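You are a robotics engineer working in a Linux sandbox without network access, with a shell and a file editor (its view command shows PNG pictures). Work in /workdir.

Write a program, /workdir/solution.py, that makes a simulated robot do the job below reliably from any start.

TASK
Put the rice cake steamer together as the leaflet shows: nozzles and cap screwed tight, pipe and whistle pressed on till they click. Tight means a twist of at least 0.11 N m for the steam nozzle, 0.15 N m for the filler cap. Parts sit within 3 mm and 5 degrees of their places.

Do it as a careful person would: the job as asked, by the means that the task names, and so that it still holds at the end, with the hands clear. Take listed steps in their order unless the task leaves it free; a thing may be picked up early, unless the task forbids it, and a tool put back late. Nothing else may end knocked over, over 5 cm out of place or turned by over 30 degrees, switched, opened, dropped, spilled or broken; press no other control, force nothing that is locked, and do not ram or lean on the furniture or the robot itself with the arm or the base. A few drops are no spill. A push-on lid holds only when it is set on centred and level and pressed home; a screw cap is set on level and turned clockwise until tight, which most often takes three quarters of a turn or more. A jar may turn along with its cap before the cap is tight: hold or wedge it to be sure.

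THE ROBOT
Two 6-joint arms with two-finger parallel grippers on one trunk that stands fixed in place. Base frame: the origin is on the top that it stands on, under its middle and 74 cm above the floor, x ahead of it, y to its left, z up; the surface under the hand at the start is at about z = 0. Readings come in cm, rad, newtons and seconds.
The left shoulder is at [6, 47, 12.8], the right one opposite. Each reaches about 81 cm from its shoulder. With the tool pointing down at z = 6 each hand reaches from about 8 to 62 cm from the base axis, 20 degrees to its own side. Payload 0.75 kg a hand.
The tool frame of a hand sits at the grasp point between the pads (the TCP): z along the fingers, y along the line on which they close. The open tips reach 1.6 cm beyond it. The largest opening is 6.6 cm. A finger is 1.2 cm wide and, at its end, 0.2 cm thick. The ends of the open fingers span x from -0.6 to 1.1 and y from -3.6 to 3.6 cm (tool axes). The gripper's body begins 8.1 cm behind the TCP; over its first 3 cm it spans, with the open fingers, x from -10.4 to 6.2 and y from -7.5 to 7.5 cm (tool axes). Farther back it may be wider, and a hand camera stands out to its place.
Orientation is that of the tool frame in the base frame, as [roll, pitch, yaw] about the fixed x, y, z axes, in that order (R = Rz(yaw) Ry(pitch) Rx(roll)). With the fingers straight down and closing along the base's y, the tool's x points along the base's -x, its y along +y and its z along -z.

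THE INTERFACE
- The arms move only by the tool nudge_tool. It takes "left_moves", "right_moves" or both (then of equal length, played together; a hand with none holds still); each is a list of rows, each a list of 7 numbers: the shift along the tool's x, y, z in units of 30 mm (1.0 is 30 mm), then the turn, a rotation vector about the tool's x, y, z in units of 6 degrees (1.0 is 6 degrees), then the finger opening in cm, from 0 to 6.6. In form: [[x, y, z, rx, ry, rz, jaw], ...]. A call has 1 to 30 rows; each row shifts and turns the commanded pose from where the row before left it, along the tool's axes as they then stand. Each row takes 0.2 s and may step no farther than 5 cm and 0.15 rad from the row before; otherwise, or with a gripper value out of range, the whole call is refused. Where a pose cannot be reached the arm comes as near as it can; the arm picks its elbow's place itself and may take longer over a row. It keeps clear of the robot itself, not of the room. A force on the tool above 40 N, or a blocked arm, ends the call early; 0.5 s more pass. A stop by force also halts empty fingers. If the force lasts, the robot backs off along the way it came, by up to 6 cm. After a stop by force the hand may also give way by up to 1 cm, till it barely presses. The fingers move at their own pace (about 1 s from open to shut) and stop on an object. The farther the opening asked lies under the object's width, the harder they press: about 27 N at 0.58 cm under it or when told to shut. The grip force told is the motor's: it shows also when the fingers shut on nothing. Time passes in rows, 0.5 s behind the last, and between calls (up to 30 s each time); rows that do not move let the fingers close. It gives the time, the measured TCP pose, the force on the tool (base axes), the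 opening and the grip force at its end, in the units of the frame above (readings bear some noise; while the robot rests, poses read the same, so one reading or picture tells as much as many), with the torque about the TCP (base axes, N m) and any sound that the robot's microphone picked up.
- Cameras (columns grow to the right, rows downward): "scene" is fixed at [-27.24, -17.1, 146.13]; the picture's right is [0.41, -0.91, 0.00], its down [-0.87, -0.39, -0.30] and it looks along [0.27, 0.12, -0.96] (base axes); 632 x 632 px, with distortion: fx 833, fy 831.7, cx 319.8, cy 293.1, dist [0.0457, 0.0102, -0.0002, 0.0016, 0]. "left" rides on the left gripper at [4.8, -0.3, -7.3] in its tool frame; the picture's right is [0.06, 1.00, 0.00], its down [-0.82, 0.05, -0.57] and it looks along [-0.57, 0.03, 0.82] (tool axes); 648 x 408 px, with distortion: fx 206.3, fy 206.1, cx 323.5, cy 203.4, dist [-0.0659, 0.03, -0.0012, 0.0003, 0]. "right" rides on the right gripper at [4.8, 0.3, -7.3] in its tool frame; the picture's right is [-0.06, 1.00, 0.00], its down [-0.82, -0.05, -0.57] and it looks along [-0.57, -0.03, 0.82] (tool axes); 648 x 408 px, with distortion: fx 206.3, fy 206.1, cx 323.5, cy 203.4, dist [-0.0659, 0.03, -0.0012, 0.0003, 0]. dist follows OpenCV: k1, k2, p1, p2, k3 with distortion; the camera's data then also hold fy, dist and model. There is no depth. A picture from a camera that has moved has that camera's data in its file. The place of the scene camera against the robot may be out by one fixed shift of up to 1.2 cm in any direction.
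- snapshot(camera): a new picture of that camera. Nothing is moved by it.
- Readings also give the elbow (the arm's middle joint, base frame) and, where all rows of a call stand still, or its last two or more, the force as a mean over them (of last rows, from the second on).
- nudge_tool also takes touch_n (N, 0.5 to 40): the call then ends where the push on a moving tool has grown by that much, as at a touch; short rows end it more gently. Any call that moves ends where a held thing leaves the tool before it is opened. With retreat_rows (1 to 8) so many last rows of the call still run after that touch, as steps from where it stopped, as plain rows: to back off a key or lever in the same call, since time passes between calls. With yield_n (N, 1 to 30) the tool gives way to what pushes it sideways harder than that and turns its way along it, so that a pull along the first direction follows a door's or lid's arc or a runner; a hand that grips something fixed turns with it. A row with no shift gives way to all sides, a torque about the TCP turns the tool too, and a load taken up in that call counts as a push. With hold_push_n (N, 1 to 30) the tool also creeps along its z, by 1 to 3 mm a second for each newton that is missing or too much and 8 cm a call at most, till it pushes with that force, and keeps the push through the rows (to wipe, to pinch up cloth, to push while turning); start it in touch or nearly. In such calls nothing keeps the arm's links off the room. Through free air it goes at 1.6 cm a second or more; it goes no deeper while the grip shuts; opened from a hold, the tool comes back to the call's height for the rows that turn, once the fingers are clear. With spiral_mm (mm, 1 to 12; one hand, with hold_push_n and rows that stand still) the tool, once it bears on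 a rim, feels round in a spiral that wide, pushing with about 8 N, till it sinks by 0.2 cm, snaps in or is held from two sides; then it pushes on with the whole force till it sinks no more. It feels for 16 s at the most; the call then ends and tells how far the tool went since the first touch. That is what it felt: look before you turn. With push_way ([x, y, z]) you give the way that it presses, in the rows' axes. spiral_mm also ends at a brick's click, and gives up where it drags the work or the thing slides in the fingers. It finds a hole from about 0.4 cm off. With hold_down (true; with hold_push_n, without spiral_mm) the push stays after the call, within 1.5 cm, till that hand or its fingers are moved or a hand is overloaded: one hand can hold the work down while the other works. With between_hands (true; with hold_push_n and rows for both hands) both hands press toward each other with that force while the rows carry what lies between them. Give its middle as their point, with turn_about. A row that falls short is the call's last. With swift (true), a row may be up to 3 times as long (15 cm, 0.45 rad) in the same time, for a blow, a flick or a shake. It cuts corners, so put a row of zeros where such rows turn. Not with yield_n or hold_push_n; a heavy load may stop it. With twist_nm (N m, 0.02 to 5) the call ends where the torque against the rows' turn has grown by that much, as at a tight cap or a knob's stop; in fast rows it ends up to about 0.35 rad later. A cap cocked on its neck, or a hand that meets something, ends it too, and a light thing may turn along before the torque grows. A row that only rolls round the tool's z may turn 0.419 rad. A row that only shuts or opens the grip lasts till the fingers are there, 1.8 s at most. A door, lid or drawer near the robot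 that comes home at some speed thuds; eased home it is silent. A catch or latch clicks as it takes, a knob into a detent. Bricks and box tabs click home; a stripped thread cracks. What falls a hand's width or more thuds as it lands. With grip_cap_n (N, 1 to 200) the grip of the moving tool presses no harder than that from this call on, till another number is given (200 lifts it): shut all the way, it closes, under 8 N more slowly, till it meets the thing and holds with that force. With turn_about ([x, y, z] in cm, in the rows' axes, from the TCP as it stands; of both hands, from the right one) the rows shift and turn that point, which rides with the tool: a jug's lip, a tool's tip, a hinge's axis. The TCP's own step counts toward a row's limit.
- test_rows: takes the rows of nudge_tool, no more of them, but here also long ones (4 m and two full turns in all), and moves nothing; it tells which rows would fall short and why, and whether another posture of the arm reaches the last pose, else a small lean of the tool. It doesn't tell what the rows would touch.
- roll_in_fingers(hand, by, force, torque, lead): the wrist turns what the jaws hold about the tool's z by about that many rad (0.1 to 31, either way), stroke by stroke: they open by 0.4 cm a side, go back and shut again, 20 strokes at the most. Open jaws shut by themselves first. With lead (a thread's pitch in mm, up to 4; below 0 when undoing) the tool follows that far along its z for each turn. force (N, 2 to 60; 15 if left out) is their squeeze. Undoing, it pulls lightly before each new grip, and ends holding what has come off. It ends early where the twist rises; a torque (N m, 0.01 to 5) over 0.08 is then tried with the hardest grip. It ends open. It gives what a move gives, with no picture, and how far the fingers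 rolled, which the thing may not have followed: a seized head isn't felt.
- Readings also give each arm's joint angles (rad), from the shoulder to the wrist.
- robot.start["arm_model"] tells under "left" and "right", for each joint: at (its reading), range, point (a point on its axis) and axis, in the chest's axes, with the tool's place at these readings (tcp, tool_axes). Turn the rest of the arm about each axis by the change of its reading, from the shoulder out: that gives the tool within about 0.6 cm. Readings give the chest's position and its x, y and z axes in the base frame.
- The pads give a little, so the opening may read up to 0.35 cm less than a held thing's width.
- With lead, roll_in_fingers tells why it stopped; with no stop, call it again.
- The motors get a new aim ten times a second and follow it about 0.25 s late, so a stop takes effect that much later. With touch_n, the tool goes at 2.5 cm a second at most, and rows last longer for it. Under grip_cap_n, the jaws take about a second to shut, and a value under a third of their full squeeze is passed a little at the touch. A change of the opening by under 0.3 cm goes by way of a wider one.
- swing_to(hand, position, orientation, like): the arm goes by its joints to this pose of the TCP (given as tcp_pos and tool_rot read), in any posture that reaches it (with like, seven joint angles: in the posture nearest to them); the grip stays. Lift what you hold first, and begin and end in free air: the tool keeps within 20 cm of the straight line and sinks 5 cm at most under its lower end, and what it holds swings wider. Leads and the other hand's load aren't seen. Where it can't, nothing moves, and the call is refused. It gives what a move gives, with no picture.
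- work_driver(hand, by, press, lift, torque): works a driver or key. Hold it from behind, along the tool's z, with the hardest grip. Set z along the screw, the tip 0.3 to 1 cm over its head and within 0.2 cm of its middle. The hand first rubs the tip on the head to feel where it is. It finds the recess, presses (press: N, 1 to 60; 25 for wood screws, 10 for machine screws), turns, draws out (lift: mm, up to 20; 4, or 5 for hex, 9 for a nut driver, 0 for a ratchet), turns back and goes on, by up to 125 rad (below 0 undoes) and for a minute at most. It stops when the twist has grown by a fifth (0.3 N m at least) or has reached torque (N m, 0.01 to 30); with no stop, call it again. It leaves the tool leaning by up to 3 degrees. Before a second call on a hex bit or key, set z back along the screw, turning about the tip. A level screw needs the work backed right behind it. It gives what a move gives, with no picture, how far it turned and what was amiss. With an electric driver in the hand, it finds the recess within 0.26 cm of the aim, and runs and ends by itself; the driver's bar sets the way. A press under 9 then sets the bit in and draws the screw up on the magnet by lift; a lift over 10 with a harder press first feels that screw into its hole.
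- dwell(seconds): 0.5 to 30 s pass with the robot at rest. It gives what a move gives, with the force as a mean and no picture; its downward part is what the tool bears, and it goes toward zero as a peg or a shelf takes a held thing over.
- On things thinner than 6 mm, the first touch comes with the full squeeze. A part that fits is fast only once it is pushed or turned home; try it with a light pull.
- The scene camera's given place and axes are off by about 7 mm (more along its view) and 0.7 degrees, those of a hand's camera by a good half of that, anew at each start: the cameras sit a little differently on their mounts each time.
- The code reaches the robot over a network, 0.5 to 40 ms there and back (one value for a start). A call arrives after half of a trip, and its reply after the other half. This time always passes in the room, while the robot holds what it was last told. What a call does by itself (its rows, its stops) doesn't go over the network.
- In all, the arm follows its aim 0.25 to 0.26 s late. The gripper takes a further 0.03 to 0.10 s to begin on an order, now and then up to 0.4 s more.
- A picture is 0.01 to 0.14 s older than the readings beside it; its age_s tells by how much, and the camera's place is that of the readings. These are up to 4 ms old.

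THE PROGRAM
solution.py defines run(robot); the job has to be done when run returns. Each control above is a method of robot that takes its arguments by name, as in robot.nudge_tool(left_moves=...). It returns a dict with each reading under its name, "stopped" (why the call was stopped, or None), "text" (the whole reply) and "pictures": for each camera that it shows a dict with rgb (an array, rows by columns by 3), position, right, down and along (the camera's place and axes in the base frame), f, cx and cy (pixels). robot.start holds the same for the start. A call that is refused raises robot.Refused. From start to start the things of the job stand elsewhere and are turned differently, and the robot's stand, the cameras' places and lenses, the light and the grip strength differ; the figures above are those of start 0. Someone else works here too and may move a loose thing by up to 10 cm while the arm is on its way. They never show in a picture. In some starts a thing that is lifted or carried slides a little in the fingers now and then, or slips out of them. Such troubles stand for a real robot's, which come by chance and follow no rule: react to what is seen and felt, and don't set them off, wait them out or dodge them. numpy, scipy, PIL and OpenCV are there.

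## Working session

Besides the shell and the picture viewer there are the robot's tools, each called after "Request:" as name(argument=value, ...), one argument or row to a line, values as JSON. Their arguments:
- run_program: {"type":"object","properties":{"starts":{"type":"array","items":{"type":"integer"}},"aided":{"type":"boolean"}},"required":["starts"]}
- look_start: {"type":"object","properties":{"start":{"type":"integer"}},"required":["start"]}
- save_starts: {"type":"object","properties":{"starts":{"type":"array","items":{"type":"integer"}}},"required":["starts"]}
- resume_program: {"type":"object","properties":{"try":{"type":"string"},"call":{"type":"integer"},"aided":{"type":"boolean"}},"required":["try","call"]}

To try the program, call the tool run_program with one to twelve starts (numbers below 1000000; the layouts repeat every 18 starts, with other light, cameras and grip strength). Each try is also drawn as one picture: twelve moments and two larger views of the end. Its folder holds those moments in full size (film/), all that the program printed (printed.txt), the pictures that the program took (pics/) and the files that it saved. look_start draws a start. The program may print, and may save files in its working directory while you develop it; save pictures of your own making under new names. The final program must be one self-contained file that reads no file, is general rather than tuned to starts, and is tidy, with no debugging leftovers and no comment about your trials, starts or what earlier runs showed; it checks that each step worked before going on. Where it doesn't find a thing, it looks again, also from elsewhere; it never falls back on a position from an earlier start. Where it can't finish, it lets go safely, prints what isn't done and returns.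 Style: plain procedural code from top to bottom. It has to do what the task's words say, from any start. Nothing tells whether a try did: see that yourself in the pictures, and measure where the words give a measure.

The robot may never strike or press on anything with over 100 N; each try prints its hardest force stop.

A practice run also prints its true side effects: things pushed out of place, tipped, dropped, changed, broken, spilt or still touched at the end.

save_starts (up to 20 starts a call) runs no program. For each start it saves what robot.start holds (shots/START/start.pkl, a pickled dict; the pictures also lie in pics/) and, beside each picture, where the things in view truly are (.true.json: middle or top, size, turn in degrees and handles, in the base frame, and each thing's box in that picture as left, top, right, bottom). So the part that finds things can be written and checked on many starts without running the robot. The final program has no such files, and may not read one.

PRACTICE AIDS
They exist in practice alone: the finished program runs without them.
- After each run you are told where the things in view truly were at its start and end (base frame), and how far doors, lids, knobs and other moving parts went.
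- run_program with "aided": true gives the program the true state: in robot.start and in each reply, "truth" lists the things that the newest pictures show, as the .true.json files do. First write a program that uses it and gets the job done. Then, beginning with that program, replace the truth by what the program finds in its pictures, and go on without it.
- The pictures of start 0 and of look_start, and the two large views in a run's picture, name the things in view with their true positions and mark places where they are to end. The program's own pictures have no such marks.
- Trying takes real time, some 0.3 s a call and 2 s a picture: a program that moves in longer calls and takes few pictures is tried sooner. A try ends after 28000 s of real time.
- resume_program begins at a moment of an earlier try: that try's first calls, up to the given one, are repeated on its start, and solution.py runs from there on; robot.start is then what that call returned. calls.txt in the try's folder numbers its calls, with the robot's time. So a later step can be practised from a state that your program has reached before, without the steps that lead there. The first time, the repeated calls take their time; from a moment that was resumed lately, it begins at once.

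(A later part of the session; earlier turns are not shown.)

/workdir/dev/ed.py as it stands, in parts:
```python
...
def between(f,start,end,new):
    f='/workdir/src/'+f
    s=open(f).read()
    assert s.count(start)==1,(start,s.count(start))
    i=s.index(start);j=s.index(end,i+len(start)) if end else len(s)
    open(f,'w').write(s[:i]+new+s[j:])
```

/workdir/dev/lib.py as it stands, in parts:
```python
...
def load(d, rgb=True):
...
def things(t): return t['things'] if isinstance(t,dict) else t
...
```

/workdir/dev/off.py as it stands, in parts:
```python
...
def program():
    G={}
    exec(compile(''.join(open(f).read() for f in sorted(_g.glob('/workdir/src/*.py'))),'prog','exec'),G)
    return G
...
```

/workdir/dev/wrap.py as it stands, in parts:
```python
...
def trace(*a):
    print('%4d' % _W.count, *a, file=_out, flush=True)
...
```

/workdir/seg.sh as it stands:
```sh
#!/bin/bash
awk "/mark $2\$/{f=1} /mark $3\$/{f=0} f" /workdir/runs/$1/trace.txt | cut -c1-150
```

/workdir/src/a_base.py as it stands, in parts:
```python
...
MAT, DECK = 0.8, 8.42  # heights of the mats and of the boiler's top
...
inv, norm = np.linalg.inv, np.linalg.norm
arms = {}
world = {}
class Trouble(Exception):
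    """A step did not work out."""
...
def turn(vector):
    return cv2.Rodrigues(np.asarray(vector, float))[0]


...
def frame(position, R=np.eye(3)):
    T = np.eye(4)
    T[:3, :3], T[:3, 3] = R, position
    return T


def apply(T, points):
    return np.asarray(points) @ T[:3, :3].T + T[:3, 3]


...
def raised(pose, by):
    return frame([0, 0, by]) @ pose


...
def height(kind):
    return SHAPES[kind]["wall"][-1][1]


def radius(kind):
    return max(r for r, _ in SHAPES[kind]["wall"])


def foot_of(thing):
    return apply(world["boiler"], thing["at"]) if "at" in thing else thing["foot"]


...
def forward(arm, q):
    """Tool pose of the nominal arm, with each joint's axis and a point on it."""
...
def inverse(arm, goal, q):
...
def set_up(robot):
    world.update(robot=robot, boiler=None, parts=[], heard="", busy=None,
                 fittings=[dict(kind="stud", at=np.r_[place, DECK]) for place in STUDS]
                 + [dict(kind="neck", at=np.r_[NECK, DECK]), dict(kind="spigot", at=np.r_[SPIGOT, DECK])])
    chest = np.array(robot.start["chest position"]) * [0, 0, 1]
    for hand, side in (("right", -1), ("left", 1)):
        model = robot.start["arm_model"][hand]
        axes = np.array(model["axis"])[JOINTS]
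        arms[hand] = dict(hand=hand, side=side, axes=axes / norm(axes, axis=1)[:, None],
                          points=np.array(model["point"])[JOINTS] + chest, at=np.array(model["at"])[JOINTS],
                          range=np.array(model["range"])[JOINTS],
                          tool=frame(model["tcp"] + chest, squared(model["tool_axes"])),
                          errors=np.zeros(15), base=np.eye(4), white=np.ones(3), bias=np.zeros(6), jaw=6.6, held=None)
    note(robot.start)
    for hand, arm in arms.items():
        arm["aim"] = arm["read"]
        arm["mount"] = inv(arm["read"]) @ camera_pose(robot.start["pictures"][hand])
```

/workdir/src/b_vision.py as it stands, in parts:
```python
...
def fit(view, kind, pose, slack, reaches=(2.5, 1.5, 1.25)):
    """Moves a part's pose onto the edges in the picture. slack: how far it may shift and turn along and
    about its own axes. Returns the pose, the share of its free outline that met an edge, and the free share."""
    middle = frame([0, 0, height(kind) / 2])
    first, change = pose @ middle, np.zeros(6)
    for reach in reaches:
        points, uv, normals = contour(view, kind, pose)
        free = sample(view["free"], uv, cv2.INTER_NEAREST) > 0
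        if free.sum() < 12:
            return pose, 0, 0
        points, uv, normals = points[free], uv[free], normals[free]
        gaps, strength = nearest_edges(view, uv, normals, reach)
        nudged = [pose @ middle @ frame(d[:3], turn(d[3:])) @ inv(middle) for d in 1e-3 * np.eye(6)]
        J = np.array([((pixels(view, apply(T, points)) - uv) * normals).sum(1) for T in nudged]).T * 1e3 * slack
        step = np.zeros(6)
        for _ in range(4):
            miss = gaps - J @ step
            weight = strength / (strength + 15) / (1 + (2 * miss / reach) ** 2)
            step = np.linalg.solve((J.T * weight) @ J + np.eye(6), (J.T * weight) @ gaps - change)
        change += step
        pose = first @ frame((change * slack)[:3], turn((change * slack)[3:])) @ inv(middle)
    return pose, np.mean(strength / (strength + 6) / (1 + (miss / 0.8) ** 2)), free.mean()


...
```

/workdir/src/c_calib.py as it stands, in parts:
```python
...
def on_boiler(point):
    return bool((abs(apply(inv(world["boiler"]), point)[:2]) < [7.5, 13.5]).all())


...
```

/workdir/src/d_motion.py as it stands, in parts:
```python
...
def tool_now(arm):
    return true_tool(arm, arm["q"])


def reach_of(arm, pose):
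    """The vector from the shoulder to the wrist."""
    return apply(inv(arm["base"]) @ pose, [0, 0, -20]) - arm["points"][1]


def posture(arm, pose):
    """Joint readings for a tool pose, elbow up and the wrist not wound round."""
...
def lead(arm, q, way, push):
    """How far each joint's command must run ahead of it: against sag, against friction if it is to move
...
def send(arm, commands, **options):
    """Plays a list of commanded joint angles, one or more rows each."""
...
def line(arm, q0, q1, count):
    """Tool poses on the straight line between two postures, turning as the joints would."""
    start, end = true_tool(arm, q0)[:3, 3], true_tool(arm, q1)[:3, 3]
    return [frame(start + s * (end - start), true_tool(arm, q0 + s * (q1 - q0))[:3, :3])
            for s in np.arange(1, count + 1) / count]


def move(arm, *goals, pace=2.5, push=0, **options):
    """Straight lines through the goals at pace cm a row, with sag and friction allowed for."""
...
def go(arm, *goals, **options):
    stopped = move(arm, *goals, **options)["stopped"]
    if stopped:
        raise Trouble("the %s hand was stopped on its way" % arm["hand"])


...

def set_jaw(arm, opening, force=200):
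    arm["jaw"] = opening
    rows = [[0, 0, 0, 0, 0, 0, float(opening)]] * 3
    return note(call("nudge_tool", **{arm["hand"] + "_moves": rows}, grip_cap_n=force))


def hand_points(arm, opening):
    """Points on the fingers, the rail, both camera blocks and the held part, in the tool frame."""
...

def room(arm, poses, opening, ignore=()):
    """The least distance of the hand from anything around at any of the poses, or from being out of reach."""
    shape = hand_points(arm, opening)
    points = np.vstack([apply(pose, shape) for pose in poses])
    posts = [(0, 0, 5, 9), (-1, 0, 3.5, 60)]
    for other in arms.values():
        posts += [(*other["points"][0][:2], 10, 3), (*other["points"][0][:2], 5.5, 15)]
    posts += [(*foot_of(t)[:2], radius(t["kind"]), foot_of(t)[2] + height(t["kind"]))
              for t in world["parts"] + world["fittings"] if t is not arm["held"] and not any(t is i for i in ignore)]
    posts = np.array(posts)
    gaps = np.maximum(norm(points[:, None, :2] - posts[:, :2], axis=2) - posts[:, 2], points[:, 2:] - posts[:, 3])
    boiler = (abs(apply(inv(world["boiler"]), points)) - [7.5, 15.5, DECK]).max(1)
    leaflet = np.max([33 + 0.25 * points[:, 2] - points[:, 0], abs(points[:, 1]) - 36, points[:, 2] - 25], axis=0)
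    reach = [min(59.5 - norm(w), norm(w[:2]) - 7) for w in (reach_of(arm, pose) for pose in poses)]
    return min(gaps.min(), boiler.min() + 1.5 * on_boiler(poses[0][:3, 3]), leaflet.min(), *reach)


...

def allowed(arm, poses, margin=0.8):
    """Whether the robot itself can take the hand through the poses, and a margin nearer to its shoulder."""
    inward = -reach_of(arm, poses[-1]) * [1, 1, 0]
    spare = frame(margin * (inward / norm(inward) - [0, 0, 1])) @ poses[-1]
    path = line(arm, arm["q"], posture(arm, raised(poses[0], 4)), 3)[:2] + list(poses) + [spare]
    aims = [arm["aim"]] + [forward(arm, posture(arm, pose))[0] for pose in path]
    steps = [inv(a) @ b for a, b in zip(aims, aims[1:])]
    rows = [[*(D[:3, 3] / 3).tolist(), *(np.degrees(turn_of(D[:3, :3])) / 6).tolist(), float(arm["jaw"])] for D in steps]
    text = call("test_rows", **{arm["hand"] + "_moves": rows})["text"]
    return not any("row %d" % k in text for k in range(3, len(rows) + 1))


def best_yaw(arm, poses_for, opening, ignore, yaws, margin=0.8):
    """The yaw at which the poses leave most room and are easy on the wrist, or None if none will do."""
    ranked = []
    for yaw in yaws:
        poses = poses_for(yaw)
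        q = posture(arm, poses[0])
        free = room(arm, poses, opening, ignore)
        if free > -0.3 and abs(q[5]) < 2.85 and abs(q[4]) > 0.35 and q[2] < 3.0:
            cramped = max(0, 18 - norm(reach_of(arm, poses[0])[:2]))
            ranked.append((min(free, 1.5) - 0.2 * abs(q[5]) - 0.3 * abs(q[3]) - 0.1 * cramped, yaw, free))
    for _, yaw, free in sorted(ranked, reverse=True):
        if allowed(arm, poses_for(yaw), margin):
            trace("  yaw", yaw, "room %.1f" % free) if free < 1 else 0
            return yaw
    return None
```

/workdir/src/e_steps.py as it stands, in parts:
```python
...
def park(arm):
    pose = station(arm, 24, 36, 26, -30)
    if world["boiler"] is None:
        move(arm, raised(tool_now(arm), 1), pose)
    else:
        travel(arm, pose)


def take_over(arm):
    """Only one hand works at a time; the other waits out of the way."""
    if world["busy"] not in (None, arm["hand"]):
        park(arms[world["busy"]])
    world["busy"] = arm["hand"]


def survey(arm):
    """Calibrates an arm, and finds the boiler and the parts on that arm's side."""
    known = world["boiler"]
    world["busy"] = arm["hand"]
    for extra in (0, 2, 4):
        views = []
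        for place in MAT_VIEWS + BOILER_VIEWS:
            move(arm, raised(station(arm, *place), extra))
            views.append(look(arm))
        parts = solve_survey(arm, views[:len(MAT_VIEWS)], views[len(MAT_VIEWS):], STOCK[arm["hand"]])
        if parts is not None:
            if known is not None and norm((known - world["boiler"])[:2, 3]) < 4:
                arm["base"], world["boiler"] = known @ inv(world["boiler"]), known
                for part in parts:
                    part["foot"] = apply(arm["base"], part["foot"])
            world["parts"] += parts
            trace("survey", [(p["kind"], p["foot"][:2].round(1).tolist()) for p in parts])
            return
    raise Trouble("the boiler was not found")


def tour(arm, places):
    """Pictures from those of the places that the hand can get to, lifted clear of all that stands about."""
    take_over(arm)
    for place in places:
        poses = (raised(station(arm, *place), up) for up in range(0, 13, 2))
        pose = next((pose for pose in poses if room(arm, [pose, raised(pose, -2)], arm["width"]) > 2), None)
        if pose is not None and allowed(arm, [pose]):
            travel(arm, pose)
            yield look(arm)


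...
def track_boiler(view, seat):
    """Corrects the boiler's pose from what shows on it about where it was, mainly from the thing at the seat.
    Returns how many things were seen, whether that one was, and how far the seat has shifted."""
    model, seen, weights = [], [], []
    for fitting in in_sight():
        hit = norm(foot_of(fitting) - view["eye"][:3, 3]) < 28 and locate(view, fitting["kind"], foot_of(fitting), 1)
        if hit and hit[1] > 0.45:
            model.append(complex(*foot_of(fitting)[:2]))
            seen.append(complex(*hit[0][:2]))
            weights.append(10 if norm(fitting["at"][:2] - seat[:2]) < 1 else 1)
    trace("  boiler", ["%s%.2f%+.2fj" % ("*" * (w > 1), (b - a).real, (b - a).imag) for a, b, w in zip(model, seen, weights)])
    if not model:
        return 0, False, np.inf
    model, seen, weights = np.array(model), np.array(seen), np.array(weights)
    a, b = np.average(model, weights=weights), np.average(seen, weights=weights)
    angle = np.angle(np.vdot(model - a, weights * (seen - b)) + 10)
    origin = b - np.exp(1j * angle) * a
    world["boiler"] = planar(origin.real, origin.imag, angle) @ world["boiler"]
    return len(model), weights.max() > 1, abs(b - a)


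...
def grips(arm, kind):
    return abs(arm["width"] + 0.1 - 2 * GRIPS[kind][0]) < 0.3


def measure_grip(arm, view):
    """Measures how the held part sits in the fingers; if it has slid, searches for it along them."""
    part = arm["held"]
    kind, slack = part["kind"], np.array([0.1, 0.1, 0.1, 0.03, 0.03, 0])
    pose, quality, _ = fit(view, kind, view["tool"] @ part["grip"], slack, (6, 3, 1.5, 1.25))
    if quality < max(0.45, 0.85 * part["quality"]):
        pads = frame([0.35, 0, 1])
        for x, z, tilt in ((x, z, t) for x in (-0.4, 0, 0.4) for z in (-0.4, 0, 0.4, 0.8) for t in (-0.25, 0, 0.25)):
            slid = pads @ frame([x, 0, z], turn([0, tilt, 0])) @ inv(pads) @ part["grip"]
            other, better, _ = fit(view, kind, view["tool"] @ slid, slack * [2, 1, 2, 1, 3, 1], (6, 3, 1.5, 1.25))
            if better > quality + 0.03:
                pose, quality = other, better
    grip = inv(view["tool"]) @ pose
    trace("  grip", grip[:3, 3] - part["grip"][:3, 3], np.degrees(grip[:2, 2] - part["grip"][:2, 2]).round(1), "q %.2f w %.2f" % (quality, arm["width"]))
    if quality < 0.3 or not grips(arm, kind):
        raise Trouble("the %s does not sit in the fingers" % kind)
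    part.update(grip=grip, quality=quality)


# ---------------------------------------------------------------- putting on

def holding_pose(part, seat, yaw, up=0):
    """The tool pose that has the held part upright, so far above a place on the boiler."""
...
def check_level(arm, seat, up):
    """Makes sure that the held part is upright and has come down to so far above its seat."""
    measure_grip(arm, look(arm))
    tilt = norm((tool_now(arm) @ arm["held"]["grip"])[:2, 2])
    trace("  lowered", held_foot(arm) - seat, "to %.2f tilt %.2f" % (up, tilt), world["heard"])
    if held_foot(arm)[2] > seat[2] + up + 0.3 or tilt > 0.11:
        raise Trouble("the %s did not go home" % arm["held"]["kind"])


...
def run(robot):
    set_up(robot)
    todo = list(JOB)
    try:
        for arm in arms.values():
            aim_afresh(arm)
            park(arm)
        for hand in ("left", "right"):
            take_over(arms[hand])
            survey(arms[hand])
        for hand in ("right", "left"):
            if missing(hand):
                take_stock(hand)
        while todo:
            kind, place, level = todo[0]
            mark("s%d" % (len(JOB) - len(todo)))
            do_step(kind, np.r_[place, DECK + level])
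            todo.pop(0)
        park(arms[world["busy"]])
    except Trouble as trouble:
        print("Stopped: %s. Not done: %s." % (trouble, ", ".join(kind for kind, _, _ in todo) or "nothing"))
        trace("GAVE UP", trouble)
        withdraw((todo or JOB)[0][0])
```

```bash
cd /workdir; cat > t50.py <<'E'
from dev.lib import *
d=sys.argv[1];n0,n1=map(int,sys.argv[2:4]);name=sys.argv[4]
log,_=load(d,False)
for e in log:
    if n0<=e['n']<=n1 and e['call']=='snapshot':
        print(e['n'],[{k:v for k,v in t.items() if k not in('box','size','name')} for t in things(e['r'].get('truth',[])) if name in t['name']][:int(sys.argv[5]) if len(sys.argv)>5 else 9])
E
python3 t50.py 028_start4 319 366 nozzle 2 | cut -c1-330; python3 - <<'E'
import sys; sys.path.insert(0,'/workdir')
from dev.lib import *
log,_=load('028_start4',False)
for e in log:
    if e['n'] in (332,344,357): print(e['r']['text'][:900]);print()
E
```

```text
320 [{'centre': [10.6, 13.3, 9.7], 'yaw': 115.0, 'tilt': 0, 'foot_top_z': [8.4, 11.0]}, {'centre': [11.1, 6.7, 9.8], 'yaw': -44.0, 'tilt': 0, 'foot_top_z': [8.5, 11.1]}]
326 [{'centre': [10.6, 13.3, 9.7], 'yaw': 115.0, 'tilt': 0, 'foot_top_z': [8.4, 11.0]}, {'centre': [11.1, 6.7, 9.7], 'yaw': 137.0, 'tilt': 0, 'foot_top_z': [8.4, 11.0]}]
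334 [{'centre': [10.6, 13.4, 9.7], 'yaw': 115.0, 'tilt': 0, 'foot_top_z': [8.4, 11.0]}, {'centre': [11.1, 6.8, 9.7], 'yaw': 125.0, 'tilt': 0, 'foot_top_z': [8.4, 11.0]}]
346 [{'centre': [11.0, 13.9, 9.7], 'yaw': 113.0, 'tilt': 0, 'foot_top_z': [8.4, 11.0]}, {'centre': [11.3, 7.3, 9.7], 'yaw': 120.0, 'tilt': 0, 'foot_top_z': [8.4, 11.0]}]
359 [{'centre': [11.1, 13.9, 9.7], 'yaw': 113.0, 'tilt': 0, 'foot_top_z': [8.4, 11.0]}, {'centre': [11.4, 7.3, 9.7], 'yaw': 125.0, 'tilt': 0, 'foot_top_z': [8.4, 11.0]}]
clock: 598.3
left_tcp_pos: [12.48, 7.61, 10.09]
left_tool_rot: [3.119, 0.07, -2.38]
left_contact_force: [0.6, 2.6, 0.7]
left_ft_torque: [-0.23, 0.02, -0.22]
left_grip_width: 3.83
left_grip_force: 15.5
left_joint angles: [1.429, 0.243, 0.0, 1.686, -0.045, 1.272, 2.204]
left_elbow: [7.49, 34.23, 40.4]
right_tcp_pos: [24.72, -35.75, 25.95]
right_tool_rot: [-3.096, 0.012, -2.592]
right_contact_force: [0.5, 0.4, -0.5]
right_ft_torque: [-0.02, 0.0, 0.0]
right_grip_width: 5.08
right_grip_force: 0.1
right_joint angles: [0.583, -0.466, 0.0, 1.916, -0.047, 1.682, 0.028]
right_elbow: [-0.72, -51.67, 42.49]
left joints allow a turn about the tool's z of: [5.236, -0.698]
chest position: [-0.01, 0.0, 12.8]
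chest axes: [[1.0, 0.0, 0.0], [0.0, 1.0, 0.0], [0.0, 0.0, 1.0]]
stopped in row 3 (left hand): the torque grew by the amount asked; the commanded pose is now the measured one

clock: 616.3
left_tcp_pos: [12.11, 7.41, 10.48]
left_tool_rot: [3.133, 0.051, -2.311]
left_contact_force: [-0.6, -4.5, 0.5]
left_ft_torque: [0.19, 0.06, -0.09]
left_grip_width: 3.68
left_grip_force: 14.3
left_joint angles: [1.433, 0.229, 0.0, 1.689, -0.035, 1.26, 2.276]
left_elbow: [7.79, 34.35, 40.53]
right_tcp_pos: [24.72, -35.75, 25.95]
right_tool_rot: [-3.096, 0.012, -2.592]
right_contact_force: [-0.1, -0.6, 0.4]
right_ft_torque: [0.01, -0.01, -0.02]
right_grip_width: 5.08
right_grip_force: 0.0
right_joint angles: [0.583, -0.466, 0.0, 1.916, -0.047, 1.682, 0.028]
right_elbow: [-0.72, -51.67, 42.49]
left joints allow a turn about the tool's z of: [5.236, -0.698]
chest position: [-0.01, 0.0, 12.8]
chest axes: [[1.0, 0.0, 0.0], [0.0, 1.0, 0.0], [0.0, 0.0, 1.0]]
stopped in row 3 (left hand): the torque grew by the amount asked; the commanded pose is now the measured one

clock: 635.7
left_tcp_pos: [11.73, 7.58, 10.34]
left_tool_rot: [3.099, 0.044, -2.761]
left_contact_force: [0.6, -1.1, 0.7]
left_ft_torque: [0.25, 0.11, -0.13]
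left_grip_width: 3.53
left_grip_force: 14.8
left_joint angles: [1.442, 0.232, 0.0, 1.693, -0.033, 1.269, 1.833]
left_elbow: [7.82, 34.41, 40.54]
right_tcp_pos: [24.72, -35.75, 25.95]
right_tool_rot: [-3.096, 0.012, -2.592]
right_contact_force: [-0.3, -0.3, 0.5]
right_ft_torque: [0.01, 0.01, 0.0]
right_grip_width: 5.08
right_grip_force: 0.0
right_joint angles: [0.583, -0.466, 0.0, 1.916, -0.047, 1.682, 0.028]
right_elbow: [-0.72, -51.67, 42.49]
left joints allow a turn about the tool's z of: [4.887, -1.222]
chest position: [-0.01, 0.0, 12.8]
chest axes: [[1.0, 0.0, 0.0], [0.0, 1.0, 0.0], [0.0, 0.0, 1.0]]
stopped in row 5 (left hand): the torque grew by the amount asked; the commanded pose is now the measured one
```

```bash
cd /workdir; for d in runs/028_*; do grep -B2 "did not go home" $d/trace.txt | grep -v "^--" | awk -v d=${d##*_} '{printf "%s%s", (NR%3==1? d" ":""), $0; if(NR%3==0) print ""}' | sed 's/  */ /g; s/TROUBLE the//; s/did not go home//' ; done | cut -c1-200; ls -la /tmp/held.pkl; cat held.py; cat t44.py
```

```text
start0 539 grip [-0.74 -0.16 0.74] [22. 6.6] q 0.60 w 1.95 539 lowered [ 0.29 0.57 -1.42] to 0.00 tilt 0.39 539  whistle 
start1 516 grip [-0. 0.01 -0. ] [-0.7 -0.5] q 0.61 w 2.10 516 lowered [ 0.08 -0.01 0.96] to 0.00 tilt 0.01 516  whistle 
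start1 526 grip [-0.02 -0. 0.01] [1.1 0.8] q 0.60 w 2.10 526 lowered [0. 0.05 0.5 ] to 0.00 tilt 0.03 526  whistle 
start10 110 grip [ 0.02 -0.01 -0.01] [-0.8 0.4] q 0.56 w 3.61 110 lowered [-0.06 0.22 0.62] to 0.00 tilt 0.00 110  cap 
start16 351 grip [ 0.08 0.01 -0.12] [-3.2 0.3] q 0.61 w 3.92 351 lowered [-0.12 0.09 0.53] to 0.00 tilt 0.05 351  nozzle 
start16 752 grip [ 0.02 0.01 -0.02] [-0.4 0. ] q 0.49 w 1.63 752 lowered [0.03 0.05 0.36] to 0.00 tilt 0.00 752  lid 
start6 478 grip [ 0.37 -0.02 -0.18] [-5.2 0.2] q 0.57 w 1.12 478 lowered [0.01 0.12 1.04] to 0.00 tilt 0.06 478  pipe 
start6 490 grip [ 0.17 -0.03 -0.14] [-4.1 0.2] q 0.60 w 1.08 490 lowered [0.14 0.42 1.19] to 0.00 tilt 0.04 490  pipe 
start7 87 grip [-0. 0. -0.01] [ 0.5 -0.1] q 0.56 w 3.58 87 lowered [0. 0. 0.78] to 0.43 tilt 0.02 87  ring 
start7 552 grip [-0.41 -0.12 0.85] [20.4 5.1] q 0.73 w 2.10 552 lowered [ 0.31 0.38 -0.96] to 0.00 tilt 0.37 snap 552  whistle 
start7 629 grip [-0.04 -0.13 -0.01] [ 0.2 -0. ] q 0.58 w 1.94 629 lowered [ 1.77 -1.84 -1.82] to 0.00 tilt 0.11 629  whistle 
start7 643 grip [-0.07 -0.07 -0.01] [ 0.2 -0.2] q 0.63 w 1.94 643 lowered [ 2.05 -1.5 -1.43] to 0.00 tilt 0.11 643  whistle 
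start8 331 grip [ 0.11 0. -0.15] [-5.1 -0.6] q 0.56 w 3.82 331 lowered [0.06 0.24 0.49] to 0.00 tilt 0.08 331  nozzle 
start8 519 grip [-0. 0.01 -0. ] [-0.1 -0.4] q 0.55 w 2.06 519 lowered [-0. -0.1 0.97] to 0.00 tilt 0.02 519  whistle 
start8 668 grip [-0.07 -0.01 0.02] [1.1 0.2] q 0.60 w 1.62 668 lowered [ 0.03 -0. 0.65] to 0.00 tilt 0.04 668  lid 
-rw-r--r-- 1 agent agent 543311743 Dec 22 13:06 /tmp/held.pkl
# dataset of held snapshots: pickles (run,n,kind,view,grip before,truth z of foot,tilt)
from dev.off import *
import pickle
G=program();NAME=dict(ring='sealing',cap='filler',nozzle='steam',pipe='whistle pipe',mould='bamboo',lid='mould lid',whistle='@')
out=[]
for d in sorted(os.listdir('runs')):
  if d[:3] not in sys.argv[1:] or not os.path.exists(f'runs/{d}/pics'): continue
  first=None
  for n,arm,v in shots(G,d):
    h=arm['held']
    if not h: first=None;continue
    k=h['kind'];T=v['tool']@h['grip'];c=G['apply'](T,[0,0,G['height'](k)/2])
    if first is None: first=(n,h['grip'].copy())
    tr=sorted((t for t in things(v['truth']) if NAME[k] in t['name'] or k=='whistle' and t['name']=='whistle'),key=lambda t:np.linalg.norm(t['centre']-c))
    tr=tr[0] if tr and np.linalg.norm(tr[0]['centre']-c)<4 else None
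    keep={q:v[q] for q in v if q not in('layers','tint','free','truth')}
    out.append(dict(run=d,n=n,kind=k,view=keep,grip=h['grip'].copy(),first=first,truth=tr,arm={q:arm[q] for q in arm if q!='held'},quality=h['quality']))
pickle.dump(out,open('/tmp/held.pkl','wb'))
seq={}
for o in out: seq.setdefault((o['run'],o['first'][0],o['kind']),[]).append(o)
for key,L in seq.items():
    row=[]
    for o in L:
        if not o['truth']: continue
        T=o['view']['tool']@o['first'][1];c=G['apply'](T,[0,0,G['height'](o['kind'])/2])
        row.append((o['n'],o['truth']['centre'][2]-c[2],o['truth']['tilt'],np.degrees(np.arccos(min(1,T[2,2])))))
    if any(abs(r[1])>.22 or abs(r[2]-r[3])>3.5 for r in row[:3]): print(key,' '.join('%d:%+.2f,%d/%.0f'%r for r in row[:7]))
print(len(seq),len(out))
# tiles of the held part with the grip as measured after each snapshot
from dev.off import *
G=program();G['trace']=lambda *a:print(*a);tiles=[]
for spec in sys.argv[1:]:
  d,ns=spec.split(':');ns=list(map(int,ns.split(',')))
  for n,arm,v in shots(G,d):
    if n in ns:
        print(d,n,end=' ')
        try: G['measure_grip'](arm,v)
        except G['Trouble'] as t: print(t)
        k=arm['held']['kind'];T=v['tool']@arm['held']['grip']
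        tiles.append(tile(G,v,k,T,330,d[4:]+' %d'%n))
sheet(tiles,4)
```

```bash
cd /workdir; cp -r src src_v2; cat > e1.py <<'E'
from dev.ed import *
sub('b_vision.py',
("""    return pose, np.mean(strength / (strength + 6) / (1 + (miss / 0.8) ** 2)), free.mean()""",
"""    tolerance = np.hypot(0.75, 0.03 * view["f"] / norm((pose @ middle - view["eye"])[:3, 3]))
    return pose, np.mean(strength / (strength + 6) / (1 + (miss / tolerance) ** 2)), free.mean()"""))
between('d_motion.py','def room(arm','def allowed(','''def gaps(arm, poses, opening, ignore=()):
    """For each pose, how far the hand is from being out of reach, from the robot and from each thing around."""
    shape = hand_points(arm, opening)
    points = np.array([apply(pose, shape) for pose in poses])
    posts = [(0, 0, 5, 9), (-1, 0, 3.5, 60)]
    for other in arms.values():
        posts += [(*other["points"][0][:2], 10, 3), (*other["points"][0][:2], 5.5, 15)]
    posts += [(*foot_of(t)[:2], radius(t["kind"]), foot_of(t)[2] + height(t["kind"]))
              for t in world["parts"] + world["fittings"] if t is not arm["held"] and not any(t is i for i in ignore)]
    posts = np.array(posts)
    x, y, z = np.moveaxis(points, 2, 0)
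    things = np.maximum(norm(points[:, :, None, :2] - posts[:, :2], axis=3) - posts[:, 2], z[..., None] - posts[:, 3])
    boiler = (abs(apply(inv(world["boiler"]), points)) - [7.5, 15.5, DECK]).max(2).min(1)
    leaflet = np.max([33 + 0.25 * z - x, abs(y) - 36, z - 25], axis=0).min(1)
    reach = [min(59.5 - norm(w), norm(w[:2]) - 7) for w in (reach_of(arm, pose) for pose in poses)]
    return np.c_[reach, things.min(1), boiler + [1.5 * on_boiler(pose[:3, 3]) for pose in poses], leaflet]


def travel(arm, goal):
    """Up, across and down to a pose, no higher and no farther round than it takes to keep clear of everything."""
    start = tool_now(arm)
    direct = [start] + line(arm, arm["q"], posture(arm, goal), 16)
    best = None
    for up, down, aside in sorted(product(range(0, 21, 2), range(0, 21, 2), (0, 5, 10, -5)),
                                  key=lambda way: way[0] + way[1] + 2 * abs(way[2])):
        path = [frame([aside * (1 - abs(k / 8 - 1)), 0, up + (down - up) * k / 16]) @ T for k, T in enumerate(direct)]
        free = gaps(arm, path, max(arm["width"], arm["jaw"]))
        cost = np.sum(np.maximum(2 - free, 0) ** 2 + 30 * np.maximum(0.3 - free, 0)) + 0.1 * (up + down + 2 * abs(aside))
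        if best is None or cost < best[0]:
            best = cost, free.min(), [path[0]] * (up > 0) + [path[8]] * (aside != 0) + [path[16]] * (down > 0)
        if free.min() > 2:
            break
    trace("  travel", goal[:3, 3].round(1), "room %.1f" % best[1], len(best[2])) if best[1] < 1.2 else 0
    if best[1] < -0.8:
        raise Trouble("the %s hand has no free way" % arm["hand"])
    go(arm, *best[2], goal)


''')
sub('d_motion.py',("free = room(arm, poses, opening, ignore)","free = gaps(arm, poses, opening, ignore).min()"),
("def set_jaw(",'''def dip(arm, depth):
    """Sinks by the shoulder alone: the other joints stay stuck in their friction, so the tool does not drift."""
    q, command = arm["q"], inverse(arm, arm["aim"], arm["q"])
    T, axes, points = forward(arm, q)
    angle = -depth / np.cross(axes[1], T[:3, 3] - points[1])[2]
    first = q[1] + lead(arm, q, np.sign(angle), 0)[1]
    send(arm, [np.r_[command[0], first + share * angle, command[2:]] for share in (0, 0.2, 0.4, 0.6, 0.8, 1, 1, 1)])


def set_jaw('''))
sub('e_steps.py',
("move(arm, raised(tool_now(arm), 1), pose)","move(arm, pose)"),
("room(arm, [pose, raised(pose, -2)], arm[\"width\"]) > 2","gaps(arm, [pose, raised(pose, -2)], arm[\"width\"]).min() > 2"),
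("if hit and hit[1] > 0.45:\n            model","if hit and hit[1] > 0.42:\n            model"))
sub('a_base.py',('busy=None','busy="right"'))
sub('e_steps.py',('''    if world["busy"] not in (None, arm["hand"]):''','''    if world["busy"] != arm["hand"]:'''),
('''    known = world["boiler"]
    world["busy"] = arm["hand"]
''','''    known = world["boiler"]
    take_over(arm)
'''),('''            take_over(arms[hand])
            survey''','''            survey'''))
between('e_steps.py','def measure_grip(','# ---------------------------------------------------------------- putting on','''def measure_grip(arm, view):
    """Measures how the held part sits in the fingers; if it has slid or swung, searches for it."""
    part = arm["held"]
    kind, slack, reaches = part["kind"], np.array([0.1, 0.1, 0.1, 0.02, 0.02, 0]), (6, 3, 1.5, 1.25)
    known = view["tool"] @ part["grip"]
    pads = view["tool"] @ frame([0.35, 0, 1])
    slid = [raised(known, by) for by in (-0.4, 0.4, -0.8, 0.8, -1.2)]
    swung = [pads @ frame([0, 0, z], turn([0, tilt, 0])) @ inv(pads) @ known for z in (-0.4, 0, 0.4) for tilt in (-0.2, 0.2)]
    pose, quality, _ = fit(view, kind, known, slack, reaches)
    for guesses, doubt, gain in ((slid, 0.88, 0.05), (swung, 0.75, 0.1)):
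        if quality < max(0.45, doubt * part["quality"]):
            other, better, _ = max((fit(view, kind, guess, slack, reaches) for guess in guesses), key=lambda hit: hit[1])
            if better > quality + gain:
                pose, quality = other, better
    grip = inv(view["tool"]) @ pose
    trace("  grip", grip[:3, 3] - part["grip"][:3, 3], np.degrees(grip[:2, 2] - part["grip"][:2, 2]).round(1), "q %.2f w %.2f" % (quality, arm["width"]))
    if quality < 0.3 or not grips(arm, kind):
        raise Trouble("the %s does not sit in the fingers" % kind)
    part.update(grip=grip, quality=quality)


''')
E
python3 e1.py; cat > t51.py <<'E'
# replays measure_grip over the held sequences; compares with the truth
from dev.off import *
import pickle
G=program();G['trace']=lambda *a:0
out=pickle.load(open('/tmp/held.pkl','rb'));seq={}
for o in out: seq.setdefault((o['run'],o['first'][0],o['kind']),[]).append(o)
S={}
for key,L in seq.items():
    arm=dict(L[0]['arm']);arm['held']=dict(kind=key[2],grip=L[0]['first'][1],quality=0);row=[];bad=0
    for o in L[:7]:
        arm['width']=o['arm']['width'];v=G['develop'](arm,dict(o['view']));g0=arm['held']['grip']
        try: G['measure_grip'](arm,v)
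        except G['Trouble']: row.append('%d:X'%o['n']);bad=1;continue
        g=arm['held']['grip'];T=v['tool']@g;c=G['apply'](T,[0,0,G['height'](key[2])/2]);d=g[:3,3]-L[0]['first'][1][:3,3];tl=np.degrees(np.arccos(min(1,T[2,2])))
        dt=np.degrees(np.linalg.norm(g[:3,2]-L[0]['first'][1][:3,2]))
        t=o['truth'];ez=t['centre'][2]-c[2] if t else 0;et=tl-t['tilt'] if t else 0
        row.append('%d:q%.2f d%.2f,%.2f/%.0f e%+.2f/%+.0f'%(o['n'],arm['held']['quality'],d[0],d[2],dt,ez,et))
        S.setdefault(key[2],[]).append((arm['held']['quality'],ez,et,d[0],d[1],d[2],dt))
        bad|=abs(ez)>.25 or abs(et)>3.5 or dt>5 or abs(d[2])>.25
    if bad: print(key[0][4:],key[2],' | '.join(row))
for k,v in S.items(): v=np.array(v);print(k,len(v),np.median(v,0),np.median(abs(v-np.median(v,0)),0)*1.5,'qmin',np.percentile(v[:,0],[0,5]))
E
python3 t51.py | cut -c1-260
```

```text
start0 whistle 526:q0.58 d-0.01,0.06/0 e+0.00/+0 | 529:q0.59 d0.01,0.06/1 e+0.00/+0 | 533:q0.63 d0.01,0.06/1 e+0.00/+0 | 539:q0.48 d0.02,-0.78/1 e+0.00/+0 | 544:q0.55 d0.02,-0.84/1 e+0.00/+0 | 550:q0.62 d0.02,-0.90/2 e+0.00/+0 | 556:q0.69 d0.06,-1.01/2 e+0.00/
start10 ring 77:q0.79 d-0.00,-0.00/1 e+0.04/-0 | 80:q0.64 d0.03,0.37/0 e+0.00/+0 | 85:q0.67 d0.03,0.36/0 e+0.00/-0 | 87:q0.76 d0.03,0.37/0 e-0.00/-0 | 89:q0.49 d0.04,0.35/0 e-0.04/-1
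start10 nozzle 376:q0.64 d0.02,0.02/0 e+0.10/+0 | 379:q0.63 d0.03,0.03/0 e+0.05/+0 | 382:q0.61 d0.06,0.33/1 e-0.02/-0 | 386:q0.64 d0.04,0.39/0 e+0.05/-1 | 388:q0.65 d0.03,0.40/1 e+0.10/+0
start16 nozzle 341:q0.66 d-0.00,-0.08/0 e-0.07/+0 | 344:q0.67 d0.01,-0.09/0 e+0.00/-0 | 349:q0.64 d0.01,-0.08/0 e+0.06/+0 | 351:q0.66 d0.07,-0.20/3 e-0.02/-0 | 356:q0.68 d0.11,-0.25/3 e+0.06/-0 | 360:q0.67 d0.11,-0.25/3 e+0.06/-1 | 362:q0.67 d0.13,-0.27/4 e+0.
start16 lid 737:q0.58 d0.06,0.19/1 e+0.16/+1 | 740:q0.54 d0.04,0.23/1 e+0.02/+1 | 750:q0.48 d0.05,0.24/1 e+0.02/+1 | 752:q0.48 d0.05,0.23/1 e+0.08/+1 | 757:q0.55 d0.00,0.25/1 e+0.03/+3 | 761:q0.46 d-0.02,0.27/1 e+0.05/+3 | 763:q0.50 d-0.49,0.35/12 e-0.01/-1
start16 lid 777:q0.55 d0.04,0.14/0 e+0.06/+0 | 780:q0.49 d0.04,0.17/1 e+0.06/-1 | 785:q0.44 d0.04,0.19/1 e+0.07/-0 | 798:q0.52 d-0.62,-0.12/12 e-0.06/-2 | 808:q0.61 d-0.63,-0.08/12 e-0.05/+6 | 810:q0.59 d-1.08,-0.18/24 e+0.08/+5
start6 pipe 468:q0.79 d-0.05,-0.05/0 e-0.01/+0 | 471:q0.71 d-0.06,-0.04/0 e+0.00/+0 | 476:q0.69 d-0.05,-0.04/0 e-0.06/-0 | 478:q0.57 d0.14,0.74/1 e+0.87/-0 | 483:q0.55 d0.11,0.75/1 e+0.89/+6 | 488:q0.56 d0.13,0.75/1 e+0.91/+6 | 490:q0.55 d0.32,1.94/1 e+2.21/+5
start6 lid 671:q0.62 d-0.07,0.00/0 e+0.01/+1 | 674:q0.56 d-0.07,-0.01/0 e+0.05/-0 | 680:q0.55 d-0.08,0.01/0 e-0.01/+0 | 682:q0.46 d-0.16,0.05/1 e-0.03/+4
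start6 lid 694:q0.58 d0.01,0.03/0 e+0.06/+0 | 697:q0.56 d0.01,0.04/0 e+0.03/+0 | 702:q0.54 d0.02,0.03/1 e-0.00/-1 | 704:q0.53 d0.01,-0.33/1 e+0.01/-1
start7 whistle 539:q0.61 d-0.02,0.05/0 e+0.00/+0 | 542:q0.63 d-0.05,0.09/0 e+0.00/+0 | 547:q0.67 d-0.04,0.10/1 e+0.00/+0 | 552:q0.62 d-0.01,-0.09/3 e+0.00/+0 | 557:q0.67 d-0.00,-0.08/4 e+0.00/+0 | 562:q0.75 d-0.02,-0.06/3 e+0.00/+0 | 568:q0.39 d0.16,-0.10/5 e+
start8 nozzle 322:q0.65 d-0.00,0.00/0 e-0.03/+1 | 325:q0.63 d0.00,0.01/0 e+0.06/+0 | 329:q0.63 d0.00,0.01/0 e-0.03/-1 | 331:q0.46 d0.06,-0.15/2 e-0.03/-3 | 336:q0.58 d0.11,-0.16/4 e+0.01/+1 | 341:q0.62 d0.14,-0.16/6 e-0.01/+0 | 343:q0.64 d0.13,-0.15/6 e+0.04/+
start8 lid 660:q0.57 d-0.01,0.05/0 e+0.05/+0 | 663:q0.48 d-0.01,0.04/0 e+0.10/+0 | 666:q0.44 d0.05,0.43/1 e+0.41/-0 | 668:q0.46 d-0.04,0.07/1 e+0.01/+1 | 673:q0.58 d-0.08,0.09/1 e+0.15/+2 | 679:q0.60 d-0.07,0.09/1 e+0.11/+1 | 681:q0.59 d-0.64,0.02/12 e+0.17/+3
ring 57 [ 0.72  0.02 -0.15 -0.   -0.   -0.01  0.84] [0.07 0.04 0.53 0.05 0.04 0.06 0.46] qmin [0.43 0.49]
cap 43 [ 0.64  0.01  0.16  0.02 -0.01 -0.04  0.37] [0.05 0.04 0.24 0.05 0.04 0.03 0.21] qmin [0.45 0.56]
nozzle 155 [ 0.67  0.04  0.2  -0.    0.01  0.01  0.4 ] [0.04 0.04 0.4  0.07 0.04 0.07 0.26] qmin [0.46 0.61]
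pipe 39 [ 0.69  0.02  0.18 -0.    0.02 -0.03  0.55] [0.06 0.05 0.37 0.09 0.05 0.05 0.21] qmin [0.55 0.56]
whistle 48 [ 0.59  0.    0.   -0.01  0.    0.05  0.75] [0.05 0.   0.   0.04 0.05 0.06 0.59] qmin [0.39 0.49]
mould 115 [ 0.68  0.02  0.17 -0.01  0.01  0.02  0.32] [0.05 0.05 0.2  0.06 0.07 0.04 0.18] qmin [0.57 0.62]
lid 123 [0.58 0.04 0.29 0.01 0.01 0.03 0.4 ] [0.07 0.05 0.68 0.08 0.06 0.06 0.34] qmin [0.44 0.47]
```

```bash
cd /workdir; python3 t44.py 028_start8:660,663,666,668 028_start16:737,750,752,763 028_start6:468,476,478,483 >/dev/null; ./seg.sh 028_start8 s13 s14 | head -12;  ./seg.sh 028_start16 s12 s13 | head -20
```

```text
 650 == mark s13
 651 pick lid [17.7 25.   0.8] left yaw -60 lean 15
 653   seen (array([0.03, 0.04]), array([0.63, 1.  , 0.88]))
 655   seen (array([-0.02, -0.03]), array([0.58, 1.  , 0.83]))
 660   grip [-0.02  0.13  0.06] [0.4 0. ] q 0.59 w 1.62
 663   grip [-0.29  0.01 -0.19] [15.6 -0.4] q 0.56 w 1.62
 663   boiler ['-0.06-0.01j', '*-0.11-0.05j']
 666   grip [0.02 0.   0.05] [-0.1  0.2] q 0.51 w 1.62
 668   grip [-0.07 -0.01  0.02] [1.1 0.2] q 0.60 w 1.62
 668   lowered [ 0.03 -0.    0.65] to 0.00 tilt 0.04 
 668 TROUBLE the lid did not go home
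 671   travel [15.  -1.4 22.6] room 1.1 0 0
 726 == mark s12
 727 pick lid [22.9 22.8  0.8] left yaw -48 lean 35
 729   seen (array([-0.02, -0.01]), array([0.54, 1.  , 0.93]))
 732   seen (array([-0.01, -0.  ]), array([0.46, 1.  , 0.87]))
 737   grip [-0.27 -0.02  0.36] [11.5  0.3] q 0.55 w 1.63
 738   yaw -84 room -0.1
 738   travel [ 12.5 -12.1  23.3] room -0.1 4 0
 740   grip [ 0.03 -0.   -0.02] [-0.7 -0. ] q 0.51 w 1.63
 740   boiler ['0.09+0.03j', '*-0.02-0.01j']
 750   grip [ 0.03  0.   -0.  ] [-0.2 -0.2] q 0.47 w 1.63
 752   grip [ 0.02  0.01 -0.02] [-0.4  0. ] q 0.49 w 1.63
 752   lowered [0.03 0.05 0.36] to 0.00 tilt 0.00 
 752 TROUBLE the lid did not go home
 755   yaw -84 room 0.6
 755   travel [ 12.4 -12.   23.3] room 0.6 0 0
 757   grip [-0.04 -0.    0.01] [-0.2 -0.1] q 0.57 w 1.63
 757   boiler ['0.06+0.07j', '*-0.01+0.05j']
 761   grip [-0.01  0.    0.  ] [ 0.4 -0.3] q 0.46 w 1.63
 763   grip [-0.2   0.01 -0.03] [-1.1  0. ] q 0.51 w 1.63
 763   lowered [-0.05 -0.24  0.03] to 0.00 tilt 0.01 
```

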